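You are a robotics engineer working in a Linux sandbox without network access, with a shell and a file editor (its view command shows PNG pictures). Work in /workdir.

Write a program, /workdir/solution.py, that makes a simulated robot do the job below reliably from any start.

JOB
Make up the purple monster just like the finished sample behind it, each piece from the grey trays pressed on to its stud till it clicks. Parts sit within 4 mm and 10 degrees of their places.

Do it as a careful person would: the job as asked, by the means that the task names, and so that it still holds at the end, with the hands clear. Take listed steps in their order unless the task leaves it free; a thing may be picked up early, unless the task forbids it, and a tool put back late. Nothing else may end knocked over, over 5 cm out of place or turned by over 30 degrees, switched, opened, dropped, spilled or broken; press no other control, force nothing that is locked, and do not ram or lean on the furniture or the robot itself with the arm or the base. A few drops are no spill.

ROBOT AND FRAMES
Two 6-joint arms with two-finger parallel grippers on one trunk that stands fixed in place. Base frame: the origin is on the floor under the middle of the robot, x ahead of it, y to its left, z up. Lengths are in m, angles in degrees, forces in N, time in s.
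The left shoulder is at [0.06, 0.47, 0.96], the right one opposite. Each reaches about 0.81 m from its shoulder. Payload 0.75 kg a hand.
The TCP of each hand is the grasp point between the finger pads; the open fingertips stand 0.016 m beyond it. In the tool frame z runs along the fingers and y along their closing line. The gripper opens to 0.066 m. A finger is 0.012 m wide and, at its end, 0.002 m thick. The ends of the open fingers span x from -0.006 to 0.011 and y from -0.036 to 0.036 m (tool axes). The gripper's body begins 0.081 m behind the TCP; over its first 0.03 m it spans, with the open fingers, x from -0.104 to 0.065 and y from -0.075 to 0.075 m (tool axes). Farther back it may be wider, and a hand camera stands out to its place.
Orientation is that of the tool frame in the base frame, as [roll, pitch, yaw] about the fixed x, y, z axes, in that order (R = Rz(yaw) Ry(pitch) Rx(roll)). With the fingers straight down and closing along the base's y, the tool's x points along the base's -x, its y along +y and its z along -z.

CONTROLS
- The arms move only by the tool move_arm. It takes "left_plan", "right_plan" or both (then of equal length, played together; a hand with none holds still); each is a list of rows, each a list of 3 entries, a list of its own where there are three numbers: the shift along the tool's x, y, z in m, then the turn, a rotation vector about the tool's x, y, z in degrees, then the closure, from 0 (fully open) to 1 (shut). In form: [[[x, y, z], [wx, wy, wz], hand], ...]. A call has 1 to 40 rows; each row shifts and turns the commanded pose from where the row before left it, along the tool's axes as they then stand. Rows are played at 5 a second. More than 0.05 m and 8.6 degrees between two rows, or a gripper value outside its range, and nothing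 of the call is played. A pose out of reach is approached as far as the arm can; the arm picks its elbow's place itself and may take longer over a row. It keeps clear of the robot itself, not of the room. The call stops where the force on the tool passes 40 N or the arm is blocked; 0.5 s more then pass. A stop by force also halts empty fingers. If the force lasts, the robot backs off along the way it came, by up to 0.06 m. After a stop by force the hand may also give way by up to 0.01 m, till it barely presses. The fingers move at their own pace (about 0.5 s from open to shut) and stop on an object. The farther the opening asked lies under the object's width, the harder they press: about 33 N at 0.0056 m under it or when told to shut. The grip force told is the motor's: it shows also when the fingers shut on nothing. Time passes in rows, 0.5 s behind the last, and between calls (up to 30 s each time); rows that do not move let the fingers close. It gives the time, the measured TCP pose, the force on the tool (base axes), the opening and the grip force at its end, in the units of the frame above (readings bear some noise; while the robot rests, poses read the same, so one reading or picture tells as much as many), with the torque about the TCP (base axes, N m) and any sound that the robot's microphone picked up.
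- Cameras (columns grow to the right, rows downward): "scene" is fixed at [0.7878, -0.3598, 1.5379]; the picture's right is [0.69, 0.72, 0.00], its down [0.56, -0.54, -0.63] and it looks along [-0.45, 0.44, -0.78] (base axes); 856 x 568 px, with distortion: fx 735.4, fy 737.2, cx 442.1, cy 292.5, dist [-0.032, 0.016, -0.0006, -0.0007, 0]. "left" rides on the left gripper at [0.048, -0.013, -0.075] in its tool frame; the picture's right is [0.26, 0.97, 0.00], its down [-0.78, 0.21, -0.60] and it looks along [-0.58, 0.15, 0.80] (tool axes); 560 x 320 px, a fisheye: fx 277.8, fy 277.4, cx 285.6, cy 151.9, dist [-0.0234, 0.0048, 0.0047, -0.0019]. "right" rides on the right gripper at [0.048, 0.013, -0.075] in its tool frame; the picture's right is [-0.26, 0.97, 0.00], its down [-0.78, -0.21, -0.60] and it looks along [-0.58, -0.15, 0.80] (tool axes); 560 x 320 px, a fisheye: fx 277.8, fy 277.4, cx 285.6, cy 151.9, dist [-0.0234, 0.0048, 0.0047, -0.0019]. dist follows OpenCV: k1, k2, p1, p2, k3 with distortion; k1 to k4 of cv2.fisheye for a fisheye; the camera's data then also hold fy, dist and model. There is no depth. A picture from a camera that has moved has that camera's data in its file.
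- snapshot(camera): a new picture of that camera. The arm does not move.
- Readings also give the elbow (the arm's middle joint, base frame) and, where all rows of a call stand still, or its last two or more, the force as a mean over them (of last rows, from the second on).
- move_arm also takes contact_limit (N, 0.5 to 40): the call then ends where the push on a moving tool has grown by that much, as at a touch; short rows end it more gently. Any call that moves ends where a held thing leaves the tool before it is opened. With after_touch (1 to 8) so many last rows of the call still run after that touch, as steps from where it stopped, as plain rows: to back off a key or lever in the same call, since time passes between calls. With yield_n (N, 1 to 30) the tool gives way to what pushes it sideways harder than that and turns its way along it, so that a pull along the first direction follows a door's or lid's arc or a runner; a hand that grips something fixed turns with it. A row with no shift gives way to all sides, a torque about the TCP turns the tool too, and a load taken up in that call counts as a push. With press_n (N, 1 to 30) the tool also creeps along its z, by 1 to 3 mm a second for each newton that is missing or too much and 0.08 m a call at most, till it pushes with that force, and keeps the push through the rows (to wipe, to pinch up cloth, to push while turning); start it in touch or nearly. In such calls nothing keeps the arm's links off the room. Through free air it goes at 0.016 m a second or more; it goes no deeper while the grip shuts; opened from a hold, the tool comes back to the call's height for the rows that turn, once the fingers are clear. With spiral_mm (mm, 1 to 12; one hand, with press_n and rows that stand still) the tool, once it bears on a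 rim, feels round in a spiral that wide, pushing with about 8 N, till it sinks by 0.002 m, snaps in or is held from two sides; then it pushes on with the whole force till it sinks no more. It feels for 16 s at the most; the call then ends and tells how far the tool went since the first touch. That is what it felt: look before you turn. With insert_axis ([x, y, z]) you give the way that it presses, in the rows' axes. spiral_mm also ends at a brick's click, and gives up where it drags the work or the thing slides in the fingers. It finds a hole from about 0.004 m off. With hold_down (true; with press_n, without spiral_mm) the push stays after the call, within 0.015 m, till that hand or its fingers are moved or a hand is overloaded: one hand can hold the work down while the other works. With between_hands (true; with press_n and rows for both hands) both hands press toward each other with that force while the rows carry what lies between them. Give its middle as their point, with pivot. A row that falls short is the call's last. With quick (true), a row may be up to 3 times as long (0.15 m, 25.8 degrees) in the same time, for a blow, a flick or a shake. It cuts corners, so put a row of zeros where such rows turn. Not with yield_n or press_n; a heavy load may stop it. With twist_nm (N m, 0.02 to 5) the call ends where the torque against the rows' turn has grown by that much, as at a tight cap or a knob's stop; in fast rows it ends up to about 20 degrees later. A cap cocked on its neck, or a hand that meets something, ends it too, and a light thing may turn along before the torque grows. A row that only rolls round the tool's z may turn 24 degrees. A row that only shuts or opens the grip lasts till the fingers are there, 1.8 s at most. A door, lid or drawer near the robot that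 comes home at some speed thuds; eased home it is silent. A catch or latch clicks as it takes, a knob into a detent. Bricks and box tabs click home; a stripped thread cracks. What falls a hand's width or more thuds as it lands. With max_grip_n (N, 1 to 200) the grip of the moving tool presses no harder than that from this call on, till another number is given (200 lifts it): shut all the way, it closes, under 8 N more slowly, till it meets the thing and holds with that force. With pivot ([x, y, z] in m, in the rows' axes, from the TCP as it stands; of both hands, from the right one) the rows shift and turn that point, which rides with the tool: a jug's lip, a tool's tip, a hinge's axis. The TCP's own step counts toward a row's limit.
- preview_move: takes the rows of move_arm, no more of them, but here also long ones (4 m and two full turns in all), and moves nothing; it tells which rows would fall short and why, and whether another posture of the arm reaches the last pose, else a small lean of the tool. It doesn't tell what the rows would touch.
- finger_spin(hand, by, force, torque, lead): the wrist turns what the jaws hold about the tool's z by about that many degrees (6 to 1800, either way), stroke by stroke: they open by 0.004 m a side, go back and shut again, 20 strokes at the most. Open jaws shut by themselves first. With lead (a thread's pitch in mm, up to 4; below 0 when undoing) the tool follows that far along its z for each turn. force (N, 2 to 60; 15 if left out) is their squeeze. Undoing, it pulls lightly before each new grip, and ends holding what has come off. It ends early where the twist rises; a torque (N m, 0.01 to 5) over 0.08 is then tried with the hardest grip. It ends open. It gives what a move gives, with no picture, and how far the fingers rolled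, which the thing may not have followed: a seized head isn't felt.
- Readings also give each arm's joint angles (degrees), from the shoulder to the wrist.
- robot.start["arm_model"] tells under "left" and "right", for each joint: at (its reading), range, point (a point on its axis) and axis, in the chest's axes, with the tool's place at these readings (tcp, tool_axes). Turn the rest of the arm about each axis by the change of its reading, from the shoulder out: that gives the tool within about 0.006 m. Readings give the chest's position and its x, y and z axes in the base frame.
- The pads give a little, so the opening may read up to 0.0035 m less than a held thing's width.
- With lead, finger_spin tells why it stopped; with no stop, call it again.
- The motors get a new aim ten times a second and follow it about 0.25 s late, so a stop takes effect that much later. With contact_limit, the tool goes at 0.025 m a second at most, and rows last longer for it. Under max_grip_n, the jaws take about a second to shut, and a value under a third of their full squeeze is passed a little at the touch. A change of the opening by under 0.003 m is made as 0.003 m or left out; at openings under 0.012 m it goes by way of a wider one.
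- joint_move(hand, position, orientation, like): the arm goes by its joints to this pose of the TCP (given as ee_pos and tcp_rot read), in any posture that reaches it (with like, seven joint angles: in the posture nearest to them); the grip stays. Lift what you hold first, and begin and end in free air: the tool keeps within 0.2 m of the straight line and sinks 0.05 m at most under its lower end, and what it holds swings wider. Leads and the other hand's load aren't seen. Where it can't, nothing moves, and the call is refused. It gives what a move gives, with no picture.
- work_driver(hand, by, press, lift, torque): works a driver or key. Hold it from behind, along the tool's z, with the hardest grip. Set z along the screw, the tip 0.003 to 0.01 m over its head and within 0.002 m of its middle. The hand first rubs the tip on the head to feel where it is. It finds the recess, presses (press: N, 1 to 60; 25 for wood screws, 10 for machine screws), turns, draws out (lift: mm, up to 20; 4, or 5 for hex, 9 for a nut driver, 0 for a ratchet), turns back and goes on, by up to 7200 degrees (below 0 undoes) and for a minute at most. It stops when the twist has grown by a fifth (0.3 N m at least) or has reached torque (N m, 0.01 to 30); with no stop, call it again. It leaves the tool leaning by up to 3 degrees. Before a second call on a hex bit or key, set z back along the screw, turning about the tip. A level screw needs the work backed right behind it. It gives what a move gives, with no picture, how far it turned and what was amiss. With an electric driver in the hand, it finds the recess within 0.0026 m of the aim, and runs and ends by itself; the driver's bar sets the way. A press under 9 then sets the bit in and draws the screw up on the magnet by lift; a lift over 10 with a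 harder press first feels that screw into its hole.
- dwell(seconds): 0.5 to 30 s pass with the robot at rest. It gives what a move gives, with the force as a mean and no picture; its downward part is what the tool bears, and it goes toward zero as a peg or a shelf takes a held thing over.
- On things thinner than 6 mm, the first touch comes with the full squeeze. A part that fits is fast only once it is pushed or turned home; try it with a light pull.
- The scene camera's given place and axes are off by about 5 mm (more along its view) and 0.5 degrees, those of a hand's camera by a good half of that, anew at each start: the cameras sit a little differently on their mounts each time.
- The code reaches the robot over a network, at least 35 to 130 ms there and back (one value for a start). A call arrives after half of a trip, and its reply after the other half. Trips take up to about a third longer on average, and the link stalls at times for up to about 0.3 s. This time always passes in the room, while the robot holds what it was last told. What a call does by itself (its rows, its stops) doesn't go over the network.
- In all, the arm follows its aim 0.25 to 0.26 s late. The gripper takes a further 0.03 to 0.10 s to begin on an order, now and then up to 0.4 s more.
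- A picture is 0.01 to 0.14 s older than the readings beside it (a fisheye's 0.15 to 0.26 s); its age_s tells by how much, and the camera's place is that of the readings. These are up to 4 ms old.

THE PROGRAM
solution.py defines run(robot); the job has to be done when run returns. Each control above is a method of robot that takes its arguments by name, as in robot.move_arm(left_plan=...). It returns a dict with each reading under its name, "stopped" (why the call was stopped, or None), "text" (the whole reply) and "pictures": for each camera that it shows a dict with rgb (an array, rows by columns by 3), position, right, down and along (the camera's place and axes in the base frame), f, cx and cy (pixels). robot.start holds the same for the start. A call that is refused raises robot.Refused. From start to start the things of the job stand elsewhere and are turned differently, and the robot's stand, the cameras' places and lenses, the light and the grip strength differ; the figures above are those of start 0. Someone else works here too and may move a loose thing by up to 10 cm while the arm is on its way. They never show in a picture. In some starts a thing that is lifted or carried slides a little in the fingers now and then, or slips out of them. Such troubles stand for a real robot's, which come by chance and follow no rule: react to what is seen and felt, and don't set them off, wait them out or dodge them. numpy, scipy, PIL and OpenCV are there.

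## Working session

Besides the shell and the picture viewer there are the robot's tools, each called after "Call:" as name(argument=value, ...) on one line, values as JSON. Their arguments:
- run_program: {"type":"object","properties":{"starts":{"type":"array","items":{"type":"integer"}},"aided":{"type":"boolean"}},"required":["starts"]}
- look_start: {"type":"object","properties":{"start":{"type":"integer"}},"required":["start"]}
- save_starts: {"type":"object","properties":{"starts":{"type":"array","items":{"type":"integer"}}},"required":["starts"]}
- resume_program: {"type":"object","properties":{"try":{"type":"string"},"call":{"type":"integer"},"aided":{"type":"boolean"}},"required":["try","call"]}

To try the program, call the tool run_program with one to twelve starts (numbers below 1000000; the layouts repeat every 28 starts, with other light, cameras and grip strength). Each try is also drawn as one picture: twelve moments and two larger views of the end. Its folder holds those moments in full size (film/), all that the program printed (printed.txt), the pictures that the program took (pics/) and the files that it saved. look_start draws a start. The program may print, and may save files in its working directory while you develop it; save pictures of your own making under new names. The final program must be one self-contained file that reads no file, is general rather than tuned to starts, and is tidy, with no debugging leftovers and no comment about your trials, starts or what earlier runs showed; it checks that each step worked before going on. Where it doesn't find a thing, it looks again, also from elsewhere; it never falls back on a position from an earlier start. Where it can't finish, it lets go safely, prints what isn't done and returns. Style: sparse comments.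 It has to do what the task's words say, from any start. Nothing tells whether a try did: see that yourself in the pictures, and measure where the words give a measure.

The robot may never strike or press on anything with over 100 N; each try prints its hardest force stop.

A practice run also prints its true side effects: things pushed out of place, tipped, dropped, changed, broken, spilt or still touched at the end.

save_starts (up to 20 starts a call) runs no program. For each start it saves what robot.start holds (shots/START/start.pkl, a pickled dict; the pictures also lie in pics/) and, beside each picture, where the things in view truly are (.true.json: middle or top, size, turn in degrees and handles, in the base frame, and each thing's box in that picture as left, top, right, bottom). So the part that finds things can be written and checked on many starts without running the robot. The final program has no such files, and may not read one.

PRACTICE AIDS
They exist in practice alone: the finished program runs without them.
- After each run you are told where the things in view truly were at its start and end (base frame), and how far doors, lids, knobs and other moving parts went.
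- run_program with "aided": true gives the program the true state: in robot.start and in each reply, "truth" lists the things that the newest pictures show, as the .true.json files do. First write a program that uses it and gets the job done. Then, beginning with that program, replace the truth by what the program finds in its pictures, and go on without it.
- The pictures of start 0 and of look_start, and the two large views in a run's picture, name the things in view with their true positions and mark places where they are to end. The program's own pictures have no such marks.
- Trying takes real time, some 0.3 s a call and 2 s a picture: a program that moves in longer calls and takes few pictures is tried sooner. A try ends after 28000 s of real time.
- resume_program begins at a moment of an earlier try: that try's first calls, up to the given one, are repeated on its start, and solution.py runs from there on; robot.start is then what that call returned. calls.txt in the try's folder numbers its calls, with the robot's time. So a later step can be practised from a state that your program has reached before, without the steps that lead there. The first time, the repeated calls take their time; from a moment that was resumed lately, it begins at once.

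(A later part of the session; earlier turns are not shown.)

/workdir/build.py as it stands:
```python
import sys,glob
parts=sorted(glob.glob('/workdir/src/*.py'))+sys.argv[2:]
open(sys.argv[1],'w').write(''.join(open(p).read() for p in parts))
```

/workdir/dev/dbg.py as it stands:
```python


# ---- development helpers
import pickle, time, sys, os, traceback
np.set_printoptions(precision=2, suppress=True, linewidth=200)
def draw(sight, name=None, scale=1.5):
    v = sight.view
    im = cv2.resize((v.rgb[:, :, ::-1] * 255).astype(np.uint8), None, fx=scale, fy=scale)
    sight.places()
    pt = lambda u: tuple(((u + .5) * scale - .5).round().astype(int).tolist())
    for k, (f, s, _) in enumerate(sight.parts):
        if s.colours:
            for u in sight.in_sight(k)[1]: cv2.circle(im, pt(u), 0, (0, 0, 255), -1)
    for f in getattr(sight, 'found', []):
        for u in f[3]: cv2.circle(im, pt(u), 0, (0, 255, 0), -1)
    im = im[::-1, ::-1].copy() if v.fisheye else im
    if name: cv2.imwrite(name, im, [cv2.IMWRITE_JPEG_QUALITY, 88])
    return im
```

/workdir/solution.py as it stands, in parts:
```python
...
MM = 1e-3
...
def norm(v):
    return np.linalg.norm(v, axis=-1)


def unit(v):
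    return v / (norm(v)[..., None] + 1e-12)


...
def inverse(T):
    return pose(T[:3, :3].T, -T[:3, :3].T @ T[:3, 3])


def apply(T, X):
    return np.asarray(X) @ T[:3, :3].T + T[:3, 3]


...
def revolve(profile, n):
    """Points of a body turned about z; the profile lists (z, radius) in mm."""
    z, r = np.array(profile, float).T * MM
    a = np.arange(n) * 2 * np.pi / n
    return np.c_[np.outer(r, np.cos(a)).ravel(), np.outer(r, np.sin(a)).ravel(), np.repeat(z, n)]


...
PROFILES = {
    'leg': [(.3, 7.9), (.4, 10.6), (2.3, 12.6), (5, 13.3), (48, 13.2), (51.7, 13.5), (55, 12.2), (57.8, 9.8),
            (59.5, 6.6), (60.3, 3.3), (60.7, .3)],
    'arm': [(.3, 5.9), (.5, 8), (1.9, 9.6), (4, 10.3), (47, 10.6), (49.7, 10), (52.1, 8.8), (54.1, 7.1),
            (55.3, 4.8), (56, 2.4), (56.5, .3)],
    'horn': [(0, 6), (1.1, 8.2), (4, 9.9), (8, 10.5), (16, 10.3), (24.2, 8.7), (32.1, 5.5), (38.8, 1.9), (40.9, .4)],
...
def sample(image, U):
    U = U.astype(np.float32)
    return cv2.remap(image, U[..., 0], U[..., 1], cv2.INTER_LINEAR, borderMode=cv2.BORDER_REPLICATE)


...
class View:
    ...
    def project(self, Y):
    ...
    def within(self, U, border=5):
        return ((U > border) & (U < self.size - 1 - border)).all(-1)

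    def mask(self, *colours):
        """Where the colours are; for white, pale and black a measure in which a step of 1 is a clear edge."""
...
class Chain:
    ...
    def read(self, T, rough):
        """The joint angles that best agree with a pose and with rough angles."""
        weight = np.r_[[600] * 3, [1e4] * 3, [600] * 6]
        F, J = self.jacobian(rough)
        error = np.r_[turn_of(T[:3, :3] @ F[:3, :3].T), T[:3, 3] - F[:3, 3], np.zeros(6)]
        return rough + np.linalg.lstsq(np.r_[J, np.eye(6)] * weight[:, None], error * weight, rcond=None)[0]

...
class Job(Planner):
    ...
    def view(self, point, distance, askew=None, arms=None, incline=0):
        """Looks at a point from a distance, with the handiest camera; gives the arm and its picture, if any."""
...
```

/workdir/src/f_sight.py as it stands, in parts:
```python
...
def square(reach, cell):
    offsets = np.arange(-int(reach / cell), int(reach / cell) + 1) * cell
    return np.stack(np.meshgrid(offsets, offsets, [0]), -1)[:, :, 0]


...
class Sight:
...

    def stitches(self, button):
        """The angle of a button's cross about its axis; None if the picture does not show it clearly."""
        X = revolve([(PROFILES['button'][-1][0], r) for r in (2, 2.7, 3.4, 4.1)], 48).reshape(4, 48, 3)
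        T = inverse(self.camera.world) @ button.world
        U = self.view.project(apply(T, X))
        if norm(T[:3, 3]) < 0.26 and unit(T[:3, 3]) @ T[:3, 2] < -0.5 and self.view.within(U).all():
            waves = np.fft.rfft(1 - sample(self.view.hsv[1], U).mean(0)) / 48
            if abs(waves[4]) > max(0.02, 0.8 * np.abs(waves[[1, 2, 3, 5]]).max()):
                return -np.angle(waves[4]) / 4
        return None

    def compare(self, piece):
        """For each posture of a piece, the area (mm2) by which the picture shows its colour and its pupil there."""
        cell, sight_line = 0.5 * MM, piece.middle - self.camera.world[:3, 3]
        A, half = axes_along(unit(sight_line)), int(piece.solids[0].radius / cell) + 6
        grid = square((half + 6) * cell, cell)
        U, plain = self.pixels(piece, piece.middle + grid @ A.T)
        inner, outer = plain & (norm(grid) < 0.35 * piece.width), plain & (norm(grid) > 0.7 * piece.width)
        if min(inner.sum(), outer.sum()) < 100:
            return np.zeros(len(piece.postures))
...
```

```bash
cd /workdir; R=$(ls -d runs/031*); grep "cross\|advance\|TROUBLE\|Traceback\|pick\|press_on" $R/log.txt | cut -c1-90 | sed 's/  */ /g'
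```

```text
 567 advance blue button False
 570 cross blue button d208 loose world 2 body 21
 570 pick left blue button [-1.08 0.524 0 0]
 582 cross blue button d107 held
 582 press_on left blue button
 584 cross blue button d107 held
 586 cross blue button d107 held
 588 cross blue button d107 held
 594 cross blue button d144 on
 594 advance orange button False
 597 cross orange button d210 loose world 2 body 20
 597 pick right orange button [0.591 0 0 0]
 599 cross orange button d162 loose world 2 body 20
 601 cross orange button d129 loose world 2 body 21
 606 cross orange button d105 held world 0 body 18
 608 cross orange button d105 held world 14 body 32
 615 cross orange button d147 loose world 14 body 32
 615 advance orange button False
 617 cross orange button d206 loose world 14 body 32
 617 pick left orange button [-1.51 0.349 0 0]
 620 cross blue button d170 on
 620 cross orange button d160 loose world 14 body 32
 622 cross blue button d157 on
 622 cross orange button d130 loose world 14 body 33
 627 cross blue button d160 on
 627 cross orange button d106 held world 15 body 33
 627 press_on left orange button
 629 cross blue button d166 on
 629 cross orange button d106 held world -22 body -3
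 631 cross blue button d146 on
 631 cross orange button d106 held world -24 body -5
 636 cross blue button d140 on
 636 cross orange button d106 held world -24 body -5
 642 cross blue button d170 on
 642 cross orange button d146 on world -20 body -2
 644 cross blue button d210 on world -17 body 1
 644 cross orange button d197 on world -21 body -3
 646 cross blue button d221 on
 646 cross orange button d211 on
 648 cross blue button d179 on
 648 cross orange button d157 on world -21 body -2
```

```bash
cd /workdir && ls runs/031_start42/pics | grep png | head -50 | tr '\n' ' '; python - <<'EOF'
import cv2,glob,numpy as np
fs=sorted(glob.glob('/workdir/runs/031_start42/pics/*.png')); fs=[f for f in fs if 'scene' not in f]
tiles=[]
for f in fs:
    im=cv2.imread(f); hsv=cv2.cvtColor(im.astype(np.float32)/255,cv2.COLOR_BGR2HSV)
    b=((abs(hsv[...,0]-221)<12)&(hsv[...,1]>.4)&(hsv[...,2]>.2)).astype(np.uint8); n,l,st,c=cv2.connectedComponentsWithStats(b)
    k=[i for i in range(1,n) if 500<st[i,4]<4000 and .6<st[i,2]/st[i,3]<1.5 and abs(c[i][0]-280)<120]
    if k:
        t=cv2.resize(cv2.getRectSubPix(im,(70,70),tuple(c[k[0]]))[::-1,::-1],(160,160),interpolation=cv2.INTER_CUBIC); cv2.putText(t,f.split('/')[-1][:4],(2,14),0,.5,(255,255,0),1); tiles.append(t)
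tiles=tiles[:16]
while len(tiles)%8: tiles.append(tiles[0]*0)
cv2.imwrite('/workdir/tmp/z.png',np.vstack([np.hstack(tiles[i:i+8]) for i in range(0,len(tiles),8)]))
EOF
```

```text
623_left.png 626_right.png 629_left.png 631_left.png 638_left.png 641_left.png 643_left.png 645_left.png 651_left.png 654_right.png 656_right.png 658_right.png 663_right.png 665_right.png 672_right.png 674_right.png 678_left.png 680_left.png 685_left.png 687_left.png 689_left.png 694_left.png 700_left.png 702_left.png 704_left.png 706_left.png 
```

View /workdir/tmp/z.png

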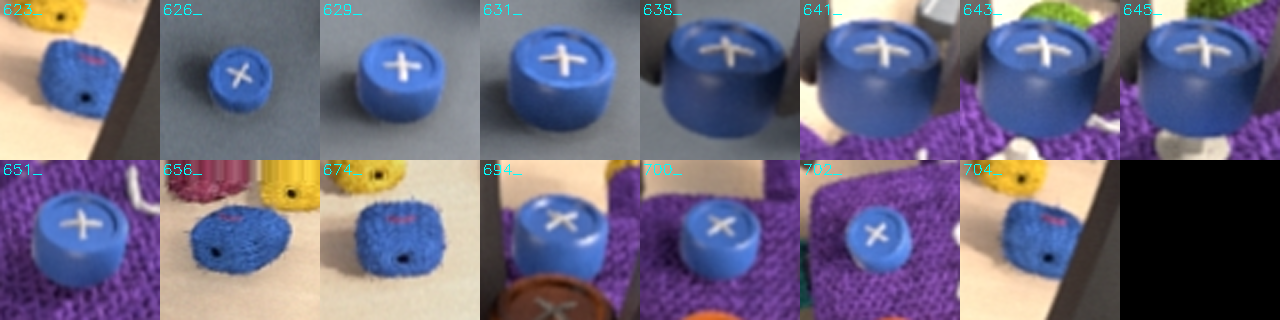

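```bash
cd /workdir/tmp && cat > p45.py <<'EOF'
import re
p='/workdir/src/f_sight.py'; s=open(p).read()
a=s.index('    def stitches'); b=s.index('    def compare')
s=s[:a]+'''    def stitches(self, button):
        """The angle of a button's cross about its axis; None if the picture does not show it clearly."""
        rings = revolve([(PROFILES['button'][-1][0], r) for r in (2, 2.7, 3.4, 4.1)], 48)
        T = inverse(self.camera.world) @ button.world
        U = self.view.project(apply(T, square(2.1 * MM, 0.35 * MM).reshape(-1, 1, 3) + rings))
        in_view = norm(T[:3, 3]) < 0.26 and unit(T[:3, 3]) @ T[:3, 2] < -0.4 and self.view.within(U).all()
        if in_view and sample(self.view.mask(*button.colours), U).mean() > 0.35:
            waves = np.fft.rfft(1 - sample(self.view.hsv[1], U).reshape(-1, 4, 48).mean(1)) / 48
            wave = waves[np.abs(waves[:, 4]).argmax()]
            if abs(wave[4]) > max(0.025, *np.abs(wave[[1, 2, 3, 5]])):
                return -np.angle(wave[4]) / 4
        return None

'''+s[b:]
open(p,'w').write(s)
EOF
python p45.py; cd ..; python build.py solution.py dev/dbg.py dev/log.py
```

```text
(no output)
```

Call:
resume_program(try="030_start42", call=567, aided=true)

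```text
start 42: the program ran to its end; ended at 1388 s after 95 calls; force stops 0; side effects: none; picture: runs/032_start42/film.png
truly, at the start (base frame, m): monster body middle [0.585, 0.194, 0.771], turned -5.0 degrees; monster big eye middle [0.473, -0.251, 0.766], turned -88.0 degrees; monster nose middle [0.471, -0.196, 0.762], turned -88.0 degrees; monster small eye middle [0.387, -0.084, 0.765], turned -88.0 degrees; monster belly button middle [0.389, -0.139, 0.76], turned -88.0 degrees; monster horn middle [0.512, 0.57, 0.765], turned 96.0 degrees; monster ear middle [0.467, -0.081, 0.766], turned -88.0 degrees; monster yellow-handed arm middle [0.454, 0.424, 0.764], turned -80.0 degrees; monster red-footed leg middle [0.428, 0.587, 0.767], turned -80.0 degrees; monster small eye middle [0.391, -0.194, 0.765], turned -88.0 degrees; monster belly button middle [0.393, -0.249, 0.76], turned -88.0 degrees; monster horn middle [0.528, 0.476, 0.765], turned 96.0 degrees; monster ear middle [0.469, -0.141, 0.766], turned -88.0 degrees; monster red-handed arm middle [0.436, 0.532, 0.764], turned -80.0 degrees; monster yellow-footed leg middle [0.447, 0.478, 0.767], turned -80.0 degrees; face tray middle [0.43, -0.167, 0.755], turned -88.0 degrees
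truly, at the end (base frame, m): monster body middle [0.436, 0.104, 0.771], turned 163.0 degrees; monster big eye middle [0.473, -0.251, 0.766], turned -88.0 degrees; monster nose middle [0.471, -0.196, 0.762], turned -88.0 degrees; monster small eye middle [0.387, -0.084, 0.765], turned -88.0 degrees; monster belly button middle [0.467, 0.139, 0.801], turned -108.0 degrees; monster horn middle [0.385, 0.024, 0.771], turned 163.0 degrees; monster ear middle [0.356, 0.091, 0.771], turned 73.0 degrees; monster yellow-handed arm middle [0.525, 0.093, 0.771], turned -107.0 degrees; monster red-footed leg middle [0.491, 0.194, 0.771], turned -17.0 degrees; monster small eye middle [0.391, -0.194, 0.765], turned -88.0 degrees; monster belly button middle [0.43, 0.15, 0.801], turned -17.0 degrees; monster horn middle [0.432, 0.009, 0.771], turned -17.0 degrees; monster ear middle [0.494, 0.048, 0.771], turned 73.0 degrees; monster red-handed arm middle [0.357, 0.146, 0.771], turned 73.0 degrees; monster yellow-footed leg middle [0.443, 0.209, 0.771], turned -17.0 degrees; limb tray middle [0.47, 0.507, 0.755], turned -80.0 degrees
Not done: nose, big eye, first small eye, second small eye
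```

```bash
cd /workdir; R=$(ls -d runs/032*); grep "cross\|TROUBLE\|Traceback\|pick\|press_on" $R/log.txt | cut -c1-90 | sed 's/  */ /g; s/ button//; s/cross //' | tr '\n' ';'
```

```text
 570 blue d208 loose world 2 body 21; 570 orange d245 loose world 1 body 20; 570 pick left blue [-1.08 0.524 0 0]; 573 blue d155 loose world 2 body 21; 575 blue d127 loose world 3 body 22; 581 blue d106 held world 3 body 21; 581 press_on left blue; 583 blue d106 held world -19 body -1; 585 blue d106 held world -19 body -1; 590 blue d106 held world -19 body 0; 596 blue d144 on world -18 body 0; 599 orange d206 loose world 2 body 20; 599 pick right orange [0.591 0 0 0]; 601 orange d161 loose world 2 body 20; 603 orange d130 loose world 2 body 20; 609 orange d107 held world 2 body 21; 611 orange d107 held world 16 body 34; 618 orange d149 loose world 15 body 34; 620 orange d205 loose world 16 body 34; 620 pick left orange [-1.25 0.349 0 0]; 623 blue d183 on; 623 orange d161 loose world 15 body 34; 625 blue d169 on; 625 orange d129 loose world 17 body 35; 630 blue d174 on; 630 orange d106 held world 17 body 36; 630 press_on left orange; 632 blue d166 on; 632 orange d106 held; 634 blue d147 on; 634 orange d106 held; 637 blue d140 on world -19 body -1; 637 orange d106 held; 642 blue d137 on world -17 body 0; 642 orange d106 held; 647 blue d139 on world -17 body -1; 647 orange d106 held; 653 blue d170 on world -17 body 0; 653 orange d147 on world -16 body 1; 655 blue d209 on world -18 body -1; 655 orange d196 on world -16 body 1; 657 blue d217 on; 657 orange d211 on world -16 body 1; 659 blue d178 on world -16 body 1; 659 orange d155 on world -17 body 0;
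```

```bash
cd /workdir && cp -r src old/src8 && python build.py solution.py && awk 'length>120' solution.py | wc -l && grep -n "open(\|pickle\|truth\|Dev\b" solution.py; grep -n "#" solution.py | grep -v -- "-----"; wc -l solution.py; md5sum solution.py
```

```text
0
174:# Outlines of the pieces in mm, from the socket to the far end.
195:# The stitched cross of a button stands like an x on the body.
200:# The sample: each piece's kind and colours, and its stud on the body (mm; y toward the head, z up).
289:# hue, hue tolerance, least saturation
1063:            # An outline may as a whole look a little swollen or shifted.
1255:# The front of the deck that the arms stand on, with room for a hand that is aimed deeper than it goes.
1808:# Each push aims the socket this far from home (mm) and leans on it with this force (N).
1810:# Where the socket is aimed in turn, along the line of sight and across it (mm).
2191 solution.py
e2664e7c67cfa646e7f6335170bed3d3  solution.py
```

Call:
run_program(starts=[100,101,102,103,104,105,106,107,108,109,110,111])

```text
start 100: the program ran to its end; ended at 1217 s after 595 calls; force stops 0; side effects: none; picture: runs/033_start100/film.png
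truly, at the start (base frame, m): monster body middle [0.355, 0.272, 0.771], turned 37.0 degrees; monster big eye middle [0.4, -0.074, 0.766], turned -92.0 degrees; monster nose middle [0.401, -0.019, 0.762], turned -92.0 degrees; monster small eye middle [0.324, 0.098, 0.765], turned -92.0 degrees; monster belly button middle [0.323, 0.043, 0.76], turned -92.0 degrees; monster horn middle [0.385, 0.667, 0.765], turned 90.0 degrees; monster ear middle [0.404, 0.096, 0.766], turned -92.0 degrees; monster yellow-handed arm middle [0.314, 0.527, 0.764], turned -86.0 degrees; monster red-footed leg middle [0.304, 0.692, 0.767], turned -86.0 degrees; monster small eye middle [0.321, -0.012, 0.765], turned -92.0 degrees; monster belly button middle [0.32, -0.067, 0.76], turned -92.0 degrees; monster horn middle [0.392, 0.572, 0.765], turned 90.0 degrees; monster ear middle [0.403, 0.036, 0.766], turned -92.0 degrees; monster red-handed arm middle [0.306, 0.637, 0.764], turned -86.0 degrees; monster yellow-footed leg middle [0.312, 0.582, 0.767], turned -86.0 degrees; finished sample middle [0.568, 0.287, 0.887], turned -89.0 degrees
truly, at the end (base frame, m): monster body middle [0.311, 0.261, 0.771], turned 162.0 degrees; monster big eye middle [0.299, 0.222, 0.808], turned -109.0 degrees; monster nose middle [0.309, 0.255, 0.804], turned -95.0 degrees; monster small eye middle [0.27, 0.243, 0.807], turned -87.0 degrees; monster belly button middle [0.342, 0.295, 0.801], turned -107.0 degrees; monster horn middle [0.306, 0.165, 0.771], turned -18.0 degrees; monster ear middle [0.369, 0.204, 0.771], turned -108.0 degrees; monster yellow-handed arm middle [0.4, 0.249, 0.771], turned -108.0 degrees; monster red-footed leg middle [0.367, 0.35, 0.771], turned -18.0 degrees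; monster small eye middle [0.334, 0.222, 0.807], turned -58.0 degrees; monster belly button middle [0.306, 0.307, 0.801], turned -15.0 degrees; monster horn middle [0.259, 0.181, 0.771], turned 162.0 degrees; monster ear middle [0.231, 0.249, 0.771], turned 72.0 degrees; monster red-handed arm middle [0.233, 0.303, 0.771], turned 72.0 degrees; monster yellow-footed leg middle [0.319, 0.366, 0.771], turned -18.0 degrees; limb tray middle [0.338, 0.609, 0.755], turned -86.0 degrees
All pieces are on.

start 101: the program ran to its end; ended at 1493 s after 736 calls; force stops 0; side effects: none; picture: runs/033_start101/film.png
truly, at the start (base frame, m): monster body middle [0.478, 0.106, 0.771], turned -127.0 degrees; monster big eye middle [0.479, -0.22, 0.766], turned -94.0 degrees; monster nose middle [0.483, -0.165, 0.762], turned -94.0 degrees; monster small eye middle [0.411, -0.045, 0.765], turned -94.0 degrees; monster belly button middle [0.407, -0.1, 0.76], turned -94.0 degrees; monster horn middle [0.501, 0.559, 0.765], turned 89.0 degrees; monster ear middle [0.491, -0.051, 0.766], turned -94.0 degrees; monster yellow-handed arm middle [0.427, 0.42, 0.764], turned -87.0 degrees; monster red-footed leg middle [0.42, 0.585, 0.767], turned -87.0 degrees; monster small eye middle [0.404, -0.155, 0.765], turned -94.0 degrees; monster belly button middle [0.4, -0.21, 0.76], turned -94.0 degrees; monster horn middle [0.506, 0.464, 0.765], turned 89.0 degrees; monster ear middle [0.487, -0.111, 0.766], turned -94.0 degrees; monster red-handed arm middle [0.421, 0.53, 0.764], turned -87.0 degrees; monster yellow-footed leg middle [0.426, 0.475, 0.767], turned -87.0 degrees; face tray middle [0.445, -0.133, 0.755], turned -94.0 degrees
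truly, at the end (base frame, m): monster body middle [0.412, 0.133, 0.771], turned 163.0 degrees; monster big eye middle [0.401, 0.093, 0.808], turned -67.0 degrees; monster nose middle [0.411, 0.127, 0.804], turned -120.0 degrees; monster small eye middle [0.436, 0.094, 0.807], turned -53.0 degrees; monster belly button middle [0.443, 0.167, 0.801], turned -17.0 degrees; monster horn middle [0.41, 0.037, 0.771], turned -17.0 degrees; monster ear middle [0.333, 0.119, 0.771], turned 73.0 degrees; monster yellow-handed arm middle [0.501, 0.123, 0.771], turned -107.0 degrees; monster red-footed leg middle [0.466, 0.223, 0.771], turned -17.0 degrees; monster small eye middle [0.371, 0.114, 0.807], turned -78.0 degrees; monster belly button middle [0.406, 0.178, 0.801], turned -105.0 degrees; monster horn middle [0.362, 0.051, 0.771], turned 163.0 degrees; monster ear middle [0.471, 0.077, 0.771], turned -107.0 degrees; monster red-handed arm middle [0.333, 0.173, 0.771], turned 73.0 degrees; monster yellow-footed leg middle [0.418, 0.238, 0.771], turned -17.0 degrees; limb tray middle [0.453, 0.502, 0.755], turned -87.0 degrees
All pieces are on.

start 102: the program ran to its end; ended at 1334 s after 641 calls; force stops 0; side effects: none; picture: runs/033_start102/film.png
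truly, at the start (base frame, m): monster body middle [0.339, 0.208, 0.771], turned 147.0 degrees; monster big eye middle [0.375, -0.16, 0.766], turned -95.0 degrees; monster nose middle [0.38, -0.105, 0.762], turned -95.0 degrees; monster small eye middle [0.311, 0.017, 0.765], turned -95.0 degrees; monster belly button middle [0.306, -0.038, 0.76], turned -95.0 degrees; monster horn middle [0.43, 0.583, 0.765], turned 89.0 degrees; monster ear middle [0.39, 0.01, 0.766], turned -95.0 degrees; monster yellow-handed arm middle [0.357, 0.444, 0.764], turned -87.0 degrees; monster red-footed leg middle [0.349, 0.609, 0.767], turned -87.0 degrees; monster small eye middle [0.301, -0.093, 0.765], turned -95.0 degrees; monster belly button middle [0.296, -0.148, 0.76], turned -95.0 degrees; monster horn middle [0.436, 0.488, 0.765], turned 89.0 degrees; monster ear middle [0.385, -0.05, 0.766], turned -95.0 degrees; monster red-handed arm middle [0.35, 0.554, 0.764], turned -87.0 degrees; monster yellow-footed leg middle [0.355, 0.499, 0.767], turned -87.0 degrees; face tray middle [0.343, -0.071, 0.755], turned -95.0 degrees
truly, at the end (base frame, m): monster body middle [0.34, 0.183, 0.771], turned 162.0 degrees; monster big eye middle [0.327, 0.144, 0.808], turned -89.0 degrees; monster nose middle [0.338, 0.177, 0.804], turned -88.0 degrees; monster small eye middle [0.298, 0.165, 0.807], turned -88.0 degrees; monster belly button middle [0.371, 0.217, 0.801], turned -107.0 degrees; monster horn middle [0.335, 0.088, 0.771], turned -18.0 degrees; monster ear middle [0.26, 0.171, 0.771], turned 72.0 degrees; monster yellow-handed arm middle [0.428, 0.171, 0.771], turned -108.0 degrees; monster red-footed leg middle [0.395, 0.273, 0.771], turned -18.0 degrees; monster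 small eye middle [0.363, 0.144, 0.807], turned -62.0 degrees; monster belly button middle [0.334, 0.229, 0.801], turned -109.0 degrees; monster horn middle [0.287, 0.103, 0.771], turned -18.0 degrees; monster ear middle [0.397, 0.127, 0.771], turned -108.0 degrees; monster red-handed arm middle [0.261, 0.225, 0.771], turned 72.0 degrees; monster yellow-footed leg middle [0.347, 0.288, 0.771], turned -18.0 degrees; limb tray middle [0.381, 0.525, 0.755], turned -87.0 degrees
All pieces are on.

start 103: the program ran to its end; ended at 1386 s after 657 calls; force stops 0; side effects: none; picture: runs/033_start103/film.png
truly, at the start (base frame, m): monster body middle [0.534, 0.317, 0.771], turned 78.0 degrees; monster big eye middle [0.489, -0.113, 0.766], turned -98.0 degrees; monster nose middle [0.497, -0.059, 0.762], turned -98.0 degrees; monster small eye middle [0.435, 0.066, 0.765], turned -98.0 degrees; monster belly button middle [0.427, 0.012, 0.76], turned -98.0 degrees; monster horn middle [0.534, 0.681, 0.765], turned 88.0 degrees; monster ear middle [0.514, 0.055, 0.766], turned -98.0 degrees; monster yellow-handed arm middle [0.456, 0.545, 0.764], turned -89.0 degrees; monster red-footed leg middle [0.454, 0.71, 0.767], turned -89.0 degrees; monster small eye middle [0.419, -0.042, 0.765], turned -98.0 degrees; monster belly button middle [0.411, -0.097, 0.76], turned -98.0 degrees; monster horn middle [0.537, 0.586, 0.765], turned 88.0 degrees; monster ear middle [0.506, -0.005, 0.766], turned -98.0 degrees; monster red-handed arm middle [0.453, 0.654, 0.764], turned -89.0 degrees; monster yellow-footed leg middle [0.457, 0.6, 0.767], turned -89.0 degrees; face tray middle [0.462, -0.024, 0.755], turned -98.0 degrees
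truly, at the end (base frame, m): monster body middle [0.422, 0.212, 0.771], turned 138.0 degrees; monster big eye middle [0.395, 0.182, 0.808], turned -28.0 degrees; monster nose middle [0.418, 0.208, 0.804], turned -126.0 degrees; monster small eye middle [0.377, 0.213, 0.807], turned -90.0 degrees; monster belly button middle [0.464, 0.231, 0.801], turned -40.0 degrees; monster horn middle [0.342, 0.16, 0.771], turned -42.0 degrees; monster ear middle [0.344, 0.234, 0.771], turned 48.0 degrees; monster yellow-handed arm middle [0.498, 0.166, 0.771], turned -132.0 degrees; monster red-footed leg middle [0.509, 0.272, 0.771], turned -42.0 degrees; monster small eye middle [0.427, 0.167, 0.807], turned -84.0 degrees; monster belly button middle [0.436, 0.256, 0.801], turned -150.0 degrees; monster horn middle [0.379, 0.127, 0.771], turned -42.0 degrees; monster ear middle [0.452, 0.137, 0.771], turned -132.0 degrees; monster red-handed arm middle [0.367, 0.283, 0.771], turned 48.0 degrees; monster yellow-footed leg middle [0.471, 0.305, 0.771], turned -42.0 degrees; limb tray middle [0.484, 0.625, 0.755], turned -89.0 degrees
All pieces are on.

start 104: the program ran to its end; ended at 1442 s after 689 calls; force stops 0; side effects: none; picture: runs/033_start104/film.png
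truly, at the start (base frame, m): monster body middle [0.41, 0.211, 0.771], turned 38.0 degrees; monster big eye middle [0.395, -0.204, 0.766], turned -97.0 degrees; monster nose middle [0.401, -0.15, 0.762], turned -97.0 degrees; monster small eye middle [0.335, -0.026, 0.765], turned -97.0 degrees; monster belly button middle [0.328, -0.081, 0.76], turned -97.0 degrees; monster horn middle [0.44, 0.576, 0.765], turned 85.0 degrees; monster ear middle [0.414, -0.035, 0.766], turned -97.0 degrees; monster yellow-handed arm middle [0.355, 0.443, 0.764], turned -91.0 degrees; monster red-footed leg middle [0.361, 0.608, 0.767], turned -91.0 degrees; monster small eye middle [0.322, -0.135, 0.765], turned -97.0 degrees; monster belly button middle [0.316, -0.19, 0.76], turned -97.0 degrees; monster horn middle [0.438, 0.481, 0.765], turned 85.0 degrees; monster ear middle [0.407, -0.095, 0.766], turned -97.0 degrees; monster red-handed arm middle [0.358, 0.553, 0.764], turned -91.0 degrees; monster yellow-footed leg middle [0.358, 0.498, 0.767], turned -91.0 degrees; face tray middle [0.365, -0.115, 0.755], turned -97.0 degrees
truly, at the end (base frame, m): monster body middle [0.338, 0.149, 0.771], turned 160.0 degrees; monster big eye middle [0.324, 0.11, 0.808], turned -56.0 degrees; monster nose middle [0.336, 0.143, 0.804], turned -129.0 degrees; monster small eye middle [0.296, 0.132, 0.807], turned -94.0 degrees; monster belly button middle [0.37, 0.182, 0.801], turned -113.0 degrees; monster horn middle [0.33, 0.053, 0.771], turned -20.0 degrees; monster ear middle [0.258, 0.139, 0.771], turned 70.0 degrees; monster yellow-handed arm middle [0.426, 0.134, 0.771], turned -110.0 degrees; monster red-footed leg middle [0.396, 0.237, 0.771], turned -20.0 degrees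; monster small eye middle [0.36, 0.109, 0.807], turned -172.0 degrees; monster belly button middle [0.334, 0.195, 0.801], turned -19.0 degrees; monster horn middle [0.283, 0.07, 0.771], turned 160.0 degrees; monster ear middle [0.394, 0.091, 0.771], turned -110.0 degrees; monster red-handed arm middle [0.261, 0.193, 0.771], turned 70.0 degrees; monster yellow-footed leg middle [0.349, 0.253, 0.771], turned -20.0 degrees; limb tray middle [0.386, 0.522, 0.755], turned -91.0 degrees
All pieces are on.

start 105: the program ran to its end; ended at 1409 s after 685 calls; force stops 0; side effects: none; picture: runs/033_start105/film.png
truly, at the start (base frame, m): monster body middle [0.34, 0.069, 0.771], turned -20.0 degrees; monster big eye middle [0.324, -0.309, 0.766], turned -89.0 degrees; monster nose middle [0.323, -0.254, 0.762], turned -89.0 degrees; monster small eye middle [0.24, -0.141, 0.765], turned -89.0 degrees; monster belly button middle [0.242, -0.196, 0.76], turned -89.0 degrees; monster horn middle [0.333, 0.485, 0.765], turned 88.0 degrees; monster ear middle [0.32, -0.139, 0.766], turned -89.0 degrees; monster yellow-handed arm middle [0.255, 0.349, 0.764], turned -89.0 degrees; monster red-footed leg middle [0.253, 0.514, 0.767], turned -89.0 degrees; monster small eye middle [0.243, -0.251, 0.765], turned -89.0 degrees; monster belly button middle [0.244, -0.306, 0.76], turned -89.0 degrees; monster horn middle [0.335, 0.39, 0.765], turned 88.0 degrees; monster ear middle [0.322, -0.199, 0.766], turned -89.0 degrees; monster red-handed arm middle [0.252, 0.459, 0.764], turned -89.0 degrees; monster yellow-footed leg middle [0.256, 0.404, 0.767], turned -89.0 degrees; three-eyed monster topper middle [0.488, -0.061, 0.771], turned -76.0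 degrees
truly, at the end (base frame, m): monster body middle [0.31, 0.131, 0.771], turned 162.0 degrees; monster big eye middle [0.298, 0.092, 0.808], turned -16.0 degrees; monster nose middle [0.309, 0.125, 0.804], turned -1.0 degrees; monster small eye middle [0.269, 0.113, 0.807], turned -135.0 degrees; monster belly button middle [0.341, 0.165, 0.801], turned 161.0 degrees; monster horn middle [0.259, 0.051, 0.771], turned 162.0 degrees; monster ear middle [0.231, 0.119, 0.771], turned 72.0 degrees; monster yellow-handed arm middle [0.399, 0.119, 0.771], turned -108.0 degrees; monster red-footed leg middle [0.365, 0.221, 0.771], turned -18.0 degrees; monster small eye middle [0.334, 0.092, 0.807], turned 113.0 degrees; monster belly button middle [0.305, 0.177, 0.801], turned 161.0 degrees; monster horn middle [0.306, 0.035, 0.771], turned 162.0 degrees; monster ear middle [0.368, 0.075, 0.771], turned -108.0 degrees; monster red-handed arm middle [0.232, 0.173, 0.771], turned 72.0 degrees; monster yellow-footed leg middle [0.318, 0.236, 0.771], turned -18.0 degrees; limb tray middle [0.282, 0.429, 0.755], turned -89.0 degrees
truly, parts that move: knitting mill crank turns from 0 (shut) to 360 (open) degrees: 0 at the start, 0 to 0 on the way, 0 at the end; row counter button slides from 0 (shut) to 4 (open) mm: -0 at the start, -0 to -0 on the way, -0 at the end
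All pieces are on.

start 106: the program ran to its end; ended at 1505 s after 736 calls; force stops 0; side effects: none; picture: runs/033_start106/film.png
truly, at the start (base frame, m): monster body middle [0.349, 0.189, 0.771], turned 152.0 degrees; monster big eye middle [0.383, -0.288, 0.766], turned -100.0 degrees; monster nose middle [0.393, -0.233, 0.762], turned -100.0 degrees; monster small eye middle [0.334, -0.106, 0.765], turned -100.0 degrees; monster belly button middle [0.325, -0.16, 0.76], turned -100.0 degrees; monster horn middle [0.388, 0.518, 0.765], turned 94.0 degrees; monster ear middle [0.413, -0.12, 0.766], turned -100.0 degrees; monster yellow-handed arm middle [0.325, 0.374, 0.764], turned -82.0 degrees; monster red-footed leg middle [0.305, 0.538, 0.767], turned -82.0 degrees; monster small eye middle [0.315, -0.214, 0.765], turned -100.0 degrees; monster belly button middle [0.305, -0.269, 0.76], turned -100.0 degrees; monster horn middle [0.401, 0.424, 0.765], turned 94.0 degrees; monster ear middle [0.403, -0.179, 0.766], turned -100.0 degrees; monster red-handed arm middle [0.311, 0.483, 0.764], turned -82.0 degrees; monster yellow-footed leg middle [0.32, 0.429, 0.767], turned -82.0 degrees; face tray middle [0.359, -0.197, 0.755], turned -100.0 degrees
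truly, at the end (base frame, m): monster body middle [0.356, 0.153, 0.771], turned 162.0 degrees; monster big eye middle [0.343, 0.114, 0.808], turned -107.0 degrees; monster nose middle [0.354, 0.148, 0.804], turned -54.0 degrees; monster small eye middle [0.314, 0.135, 0.807], turned -104.0 degrees; monster belly button middle [0.387, 0.187, 0.801], turned -17.0 degrees; monster horn middle [0.351, 0.058, 0.771], turned 162.0 degrees; monster ear middle [0.276, 0.141, 0.771], turned 72.0 degrees; monster yellow-handed arm middle [0.444, 0.142, 0.771], turned -108.0 degrees; monster red-footed leg middle [0.411, 0.243, 0.771], turned -18.0 degrees; monster small eye middle [0.379, 0.114, 0.807], turned -53.0 degrees; monster belly button middle [0.351, 0.199, 0.801], turned -17.0 degrees; monster horn middle [0.304, 0.073, 0.771], turned -18.0 degrees; monster ear middle [0.414, 0.097, 0.771], turned -108.0 degrees; monster red-handed arm middle [0.277, 0.195, 0.771], turned 72.0 degrees; monster yellow-footed leg middle [0.364, 0.258, 0.771], turned -18.0 degrees; limb tray middle [0.344, 0.457, 0.755], turned -82.0 degrees
truly, parts that move: knitting mill crank turns from 0 (shut) to 360 (open) degrees: 0 at the start, 0 to 0 on the way, 0 at the end; row counter button slides from 0 (shut) to 4 (open) mm: -0 at the start, -0 to -0 on the way, -0 at the end
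All pieces are on.

start 107: the program ran to its end; ended at 1292 s after 603 calls; force stops 0; side effects: none; picture: runs/033_start107/film.png
truly, at the start (base frame, m): monster body middle [0.406, 0.2, 0.771], turned 57.0 degrees; monster big eye middle [0.349, -0.131, 0.766], turned -83.0 degrees; monster nose middle [0.342, -0.077, 0.762], turned -83.0 degrees; monster small eye middle [0.248, 0.027, 0.765], turned -83.0 degrees; monster belly button middle [0.255, -0.028, 0.76], turned -83.0 degrees; monster horn middle [0.363, 0.564, 0.765], turned 88.0 degrees; monster ear middle [0.327, 0.037, 0.766], turned -83.0 degrees; monster yellow-handed arm middle [0.285, 0.427, 0.764], turned -89.0 degrees; monster red-footed leg middle [0.282, 0.592, 0.767], turned -89.0 degrees; monster small eye middle [0.262, -0.082, 0.765], turned -83.0 degrees; monster belly button middle [0.269, -0.137, 0.76], turned -83.0 degrees; monster horn middle [0.365, 0.469, 0.765], turned 88.0 degrees; monster ear middle [0.335, -0.022, 0.766], turned -83.0 degrees; monster red-handed arm middle [0.282, 0.537, 0.764], turned -89.0 degrees; monster yellow-footed leg middle [0.285, 0.482, 0.767], turned -89.0 degrees; face tray middle [0.299, -0.052, 0.755], turned -83.0 degrees
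truly, at the end (base frame, m): monster body middle [0.309, 0.202, 0.771], turned 164.0 degrees; monster big eye middle [0.298, 0.163, 0.808], turned -76.0 degrees; monster nose middle [0.307, 0.197, 0.804], turned -67.0 degrees; monster small eye middle [0.334, 0.164, 0.807], turned -111.0 degrees; monster belly button middle [0.339, 0.238, 0.801], turned 77.0 degrees; monster horn middle [0.308, 0.107, 0.771], turned -16.0 degrees; monster ear middle [0.23, 0.188, 0.771], turned 74.0 degrees; monster yellow-handed arm middle [0.398, 0.194, 0.771], turned -106.0 degrees; monster red-footed leg middle [0.361, 0.294, 0.771], turned -16.0 degrees; monster small eye middle [0.268, 0.183, 0.807], turned -129.0 degrees; monster belly button middle [0.302, 0.248, 0.801], turned -20.0 degrees; monster horn middle [0.26, 0.12, 0.771], turned -16.0 degrees; monster ear middle [0.369, 0.148, 0.771], turned -106.0 degrees; monster red-handed arm middle [0.229, 0.242, 0.771], turned 74.0 degrees; monster yellow-footed leg middle [0.313, 0.308, 0.771], turned -16.0 degrees; limb tray middle [0.312, 0.508, 0.755], turned -89.0 degrees
All pieces are on.

start 108: the program ran to its end; ended at 1384 s after 660 calls; force stops 0; side effects: none; picture: runs/033_start108/film.png
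truly, at the start (base frame, m): monster body middle [0.394, 0.191, 0.771], turned 171.0 degrees; monster big eye middle [0.335, -0.223, 0.766], turned -98.0 degrees; monster nose middle [0.343, -0.169, 0.762], turned -98.0 degrees; monster small eye middle [0.279, -0.044, 0.765], turned -98.0 degrees; monster belly button middle [0.272, -0.098, 0.76], turned -98.0 degrees; monster horn middle [0.372, 0.504, 0.765], turned 95.0 degrees; monster ear middle [0.358, -0.055, 0.766], turned -98.0 degrees; monster yellow-handed arm middle [0.313, 0.358, 0.764], turned -81.0 degrees; monster red-footed leg middle [0.288, 0.521, 0.767], turned -81.0 degrees; monster small eye middle [0.264, -0.153, 0.765], turned -98.0 degrees; monster belly button middle [0.256, -0.207, 0.76], turned -98.0 degrees; monster horn middle [0.387, 0.41, 0.765], turned 95.0 degrees; monster ear middle [0.35, -0.114, 0.766], turned -98.0 degrees; monster red-handed arm middle [0.295, 0.466, 0.764], turned -81.0 degrees; monster yellow-footed leg middle [0.306, 0.412, 0.767], turned -81.0 degrees; face tray middle [0.307, -0.133, 0.755], turned -98.0 degrees
truly, at the end (base frame, m): monster body middle [0.339, 0.155, 0.771], turned 162.0 degrees; monster big eye middle [0.327, 0.116, 0.808], turned -34.0 degrees; monster nose middle [0.338, 0.149, 0.804], turned -100.0 degrees; monster small eye middle [0.298, 0.137, 0.807], turned -87.0 degrees; monster belly button middle [0.371, 0.189, 0.801], turned -21.0 degrees; monster horn middle [0.287, 0.075, 0.771], turned 162.0 degrees; monster ear middle [0.26, 0.143, 0.771], turned 72.0 degrees; monster yellow-handed arm middle [0.428, 0.143, 0.771], turned -108.0 degrees; monster red-footed leg middle [0.395, 0.244, 0.771], turned -18.0 degrees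; monster small eye middle [0.363, 0.115, 0.807], turned -7.0 degrees; monster belly button middle [0.334, 0.2, 0.801], turned -18.0 degrees; monster horn middle [0.335, 0.059, 0.771], turned -18.0 degrees; monster ear middle [0.397, 0.098, 0.771], turned -108.0 degrees; monster red-handed arm middle [0.261, 0.197, 0.771], turned 72.0 degrees; monster yellow-footed leg middle [0.347, 0.26, 0.771], turned -18.0 degrees; limb tray middle [0.329, 0.442, 0.755], turned -81.0 degrees
truly, parts that move: counter reset button slides from 0 (shut) to 4 (open) mm: -0 at the start, -0 to -0 on the way, -0 at the end
All pieces are on.

start 109: the program ran to its end; ended at 1514 s after 761 calls; force stops 0; side effects: none; picture: runs/033_start109/film.png
truly, at the start (base frame, m): monster body middle [0.448, 0.295, 0.771], turned 105.0 degrees; monster big eye middle [0.48, -0.16, 0.766], turned -97.0 degrees; monster nose middle [0.487, -0.105, 0.762], turned -97.0 degrees; monster small eye middle [0.422, 0.019, 0.765], turned -97.0 degrees; monster belly button middle [0.415, -0.036, 0.76], turned -97.0 degrees; monster horn middle [0.534, 0.585, 0.765], turned 90.0 degrees; monster ear middle [0.501, 0.009, 0.766], turned -97.0 degrees; monster yellow-handed arm middle [0.463, 0.444, 0.764], turned -86.0 degrees; monster red-footed leg middle [0.452, 0.609, 0.767], turned -86.0 degrees; monster small eye middle [0.408, -0.09, 0.765], turned -97.0 degrees; monster belly button middle [0.402, -0.145, 0.76], turned -97.0 degrees; monster horn middle [0.541, 0.49, 0.765], turned 90.0 degrees; monster ear middle [0.494, -0.051, 0.766], turned -97.0 degrees; monster red-handed arm middle [0.454, 0.554, 0.764], turned -86.0 degrees; monster yellow-footed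 leg middle [0.46, 0.499, 0.767], turned -86.0 degrees; face tray middle [0.451, -0.07, 0.755], turned -97.0 degrees
truly, at the end (base frame, m): monster body middle [0.421, 0.188, 0.771], turned 167.0 degrees; monster big eye middle [0.411, 0.148, 0.808], turned -88.0 degrees; monster nose middle [0.419, 0.182, 0.804], turned -71.0 degrees; monster small eye middle [0.381, 0.166, 0.807], turned -89.0 degrees; monster belly button middle [0.449, 0.224, 0.801], turned -104.0 degrees; monster horn middle [0.375, 0.104, 0.771], turned 167.0 degrees; monster ear middle [0.342, 0.169, 0.771], turned 77.0 degrees; monster yellow-handed arm middle [0.51, 0.183, 0.771], turned -103.0 degrees; monster red-footed leg middle [0.469, 0.281, 0.771], turned -13.0 degrees; monster small eye middle [0.447, 0.151, 0.807], turned 159.0 degrees; monster belly button middle [0.412, 0.233, 0.801], turned -12.0 degrees; monster horn middle [0.424, 0.092, 0.771], turned -13.0 degrees; monster ear middle [0.483, 0.136, 0.771], turned -103.0 degrees; monster red-handed arm middle [0.339, 0.223, 0.771], turned 77.0 degrees; monster yellow-footed leg middle [0.42, 0.293, 0.771], turned -13.0 degrees; limb tray middle [0.486, 0.526, 0.755], turned -86.0 degrees
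Trouble: the fingers missed the body.
All pieces are on.

start 110: the program ran to its end; ended at 1431 s after 697 calls; force stops 0; side effects: none; picture: runs/033_start110/film.png
truly, at the start (base frame, m): monster body middle [0.47, 0.239, 0.771], turned -173.0 degrees; monster big eye middle [0.51, -0.151, 0.766], turned -85.0 degrees; monster nose middle [0.505, -0.097, 0.762], turned -85.0 degrees; monster small eye middle [0.414, 0.01, 0.765], turned -85.0 degrees; monster belly button middle [0.419, -0.045, 0.76], turned -85.0 degrees; monster horn middle [0.498, 0.593, 0.765], turned 96.0 degrees; monster ear middle [0.494, 0.018, 0.766], turned -85.0 degrees; monster yellow-handed arm middle [0.442, 0.446, 0.764], turned -80.0 degrees; monster red-footed leg middle [0.414, 0.609, 0.767], turned -80.0 degrees; monster small eye middle [0.425, -0.099, 0.765], turned -85.0 degrees; monster belly button middle [0.43, -0.154, 0.76], turned -85.0 degrees; monster horn middle [0.515, 0.5, 0.765], turned 96.0 degrees; monster ear middle [0.499, -0.042, 0.766], turned -85.0 degrees; monster red-handed arm middle [0.422, 0.555, 0.764], turned -80.0 degrees; monster yellow-footed leg middle [0.434, 0.501, 0.767], turned -80.0 degrees; face tray middle [0.462, -0.071, 0.755], turned -85.0 degrees
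truly, at the end (base frame, m): monster body middle [0.415, 0.174, 0.771], turned 151.0 degrees; monster big eye middle [0.395, 0.138, 0.808], turned -99.0 degrees; monster nose middle [0.412, 0.169, 0.804], turned -65.0 degrees; monster small eye middle [0.371, 0.165, 0.807], turned -80.0 degrees; monster belly button middle [0.452, 0.201, 0.801], turned -117.0 degrees; monster horn middle [0.348, 0.106, 0.771], turned 151.0 degrees; monster ear middle [0.335, 0.178, 0.771], turned 61.0 degrees; monster yellow-handed arm middle [0.5, 0.145, 0.771], turned -119.0 degrees; monster red-footed leg middle [0.487, 0.251, 0.771], turned -29.0 degrees; monster small eye middle [0.43, 0.131, 0.807], turned 170.0 degrees; monster belly button middle [0.419, 0.22, 0.801], turned -25.0 degrees; monster horn middle [0.392, 0.081, 0.771], turned -29.0 degrees; monster ear middle [0.461, 0.107, 0.771], turned -119.0 degrees; monster red-handed arm middle [0.347, 0.231, 0.771], turned 61.0 degrees; monster yellow-footed leg middle [0.444, 0.275, 0.771], turned -29.0 degrees; limb tray middle [0.457, 0.53, 0.755], turned -80.0 degrees
All pieces are on.

start 111: the program ran to its end; ended at 1349 s after 664 calls; force stops 0; side effects: none; picture: runs/033_start111/film.png
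truly, at the start (base frame, m): monster body middle [0.483, 0.215, 0.771], turned 150.0 degrees; monster big eye middle [0.455, -0.164, 0.766], turned -89.0 degrees; monster nose middle [0.454, -0.109, 0.762], turned -89.0 degrees; monster small eye middle [0.372, 0.004, 0.765], turned -89.0 degrees; monster belly button middle [0.373, -0.051, 0.76], turned -89.0 degrees; monster horn middle [0.46, 0.565, 0.765], turned 99.0 degrees; monster ear middle [0.452, 0.006, 0.766], turned -89.0 degrees; monster yellow-handed arm middle [0.411, 0.415, 0.764], turned -77.0 degrees; monster red-footed leg middle [0.375, 0.576, 0.767], turned -77.0 degrees; monster small eye middle [0.374, -0.106, 0.765], turned -89.0 degrees; monster belly button middle [0.375, -0.161, 0.76], turned -89.0 degrees; monster horn middle [0.481, 0.472, 0.765], turned 99.0 degrees; monster ear middle [0.453, -0.054, 0.766], turned -89.0 degrees; monster red-handed arm middle [0.386, 0.522, 0.764], turned -77.0 degrees; monster yellow-footed leg middle [0.4, 0.469, 0.767], turned -77.0 degrees; face tray middle [0.414, -0.08, 0.755], turned -89.0 degrees
truly, at the end (base frame, m): monster body middle [0.38, 0.18, 0.771], turned 163.0 degrees; monster big eye middle [0.368, 0.141, 0.808], turned -25.0 degrees; monster nose middle [0.378, 0.174, 0.804], turned -78.0 degrees; monster small eye middle [0.339, 0.161, 0.807], turned -83.0 degrees; monster belly button middle [0.41, 0.215, 0.801], turned -106.0 degrees; monster horn middle [0.377, 0.085, 0.771], turned 163.0 degrees; monster ear middle [0.3, 0.167, 0.771], turned 73.0 degrees; monster yellow-handed arm middle [0.469, 0.17, 0.771], turned -107.0 degrees; monster red-footed leg middle [0.434, 0.271, 0.771], turned -17.0 degrees; monster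 small eye middle [0.404, 0.142, 0.807], turned -42.0 degrees; monster belly button middle [0.374, 0.226, 0.801], turned -19.0 degrees; monster horn middle [0.329, 0.099, 0.771], turned 163.0 degrees; monster ear middle [0.439, 0.125, 0.771], turned -107.0 degrees; monster red-handed arm middle [0.301, 0.221, 0.771], turned 73.0 degrees; monster yellow-footed leg middle [0.386, 0.285, 0.771], turned -17.0 degrees; limb tray middle [0.421, 0.5, 0.755], turned -77.0 degrees
All pieces are on.
```

```bash
cd /workdir && cp solution.py old/solution_033.py; cd tmp; (timeout 500 python dry2.py 19 47 75 103 12 13 > d3a.txt 2>&1 &) ; timeout 500 python dry2.py 14 15 16 17 18 > d3b.txt 2>&1; sleep 45; cat d3a.txt d3b.txt | tr '\n' ';'; for s in 19 47 75 103 12 13 14 15 16 17 18; do echo -n "$s: "; grep -h CROSS dry$s.txt | awk '{printf "%s %s %s | ", $7,$8,$NF}'; echo; done; cd ..; python - <<'EOF'
import cv2,glob,numpy as np
fs=sorted(glob.glob('/workdir/runs/033_start103/pics/*.png')); fs=[f for f in fs if 'scene' not in f]
tiles=[]
for f in fs[len(fs)*6//10:]:
    im=cv2.imread(f); hsv=cv2.cvtColor(im.astype(np.float32)/255,cv2.COLOR_BGR2HSV)
    b=((abs(hsv[...,0]-20)<10)&(hsv[...,1]>.62)&(hsv[...,2]>.15)).astype(np.uint8); n,l,st,c=cv2.connectedComponentsWithStats(b)
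    k=[i for i in range(1,n) if 450<st[i,4]<4000 and .6<st[i,2]/st[i,3]<1.5 and abs(c[i][0]-285)<60 and c[i][1]<200]
    if k:
        t=cv2.resize(cv2.getRectSubPix(im,(80,80),tuple(c[k[0]]))[::-1,::-1],(160,160),interpolation=cv2.INTER_CUBIC); cv2.putText(t,f.split('/')[-1][:5],(2,14),0,.5,(255,255,0),1); tiles.append(t)
tiles=tiles[:24]
while len(tiles)%8: tiles.append(tiles[0]*0)
cv2.imwrite('/workdir/tmp/z.png',np.vstack([np.hstack(tiles[i:i+8]) for i in range(0,len(tiles),8)]))
EOF
```

```text
19  d5 r2 28s ;47  d5 r2 28s ;75  d4 r3 30s ;103  d5 r2 29s ;12  d6 r5 29s ;13  d5 r1 22s ;14  d4 r5 49s ;15  d4 r4 33s ;16  d5 r0 22s ;17  d5 r6 41s ;18  d4 r0 22s ;19: h11 t10> 0 | h-56 t30> -0 | 
47: h13 t10> 0 | h-99 t30> -0 | 
75: h-70 t10> -0 | h-65 t10> -0 | 
103: h-30 t0> 0 | h-98 t30> -0 | 
12: h-58 t10> -0 | h10 t10> 0 | 
13: h-71 t0> -0 | h-1 t20> 0 | 
14: h-82 t30> -0 | h-69 t0> -0 | 
15: h-74 t0> -0 | h-8 t0> 0 | 
16: h-73 t0> -0 | h-64 t10> -0 | 
17: h-13 t30> 0 | h-83 t20> -0 | 
18: h-75 t0> -0 | h-80 t20> -0 | 
```

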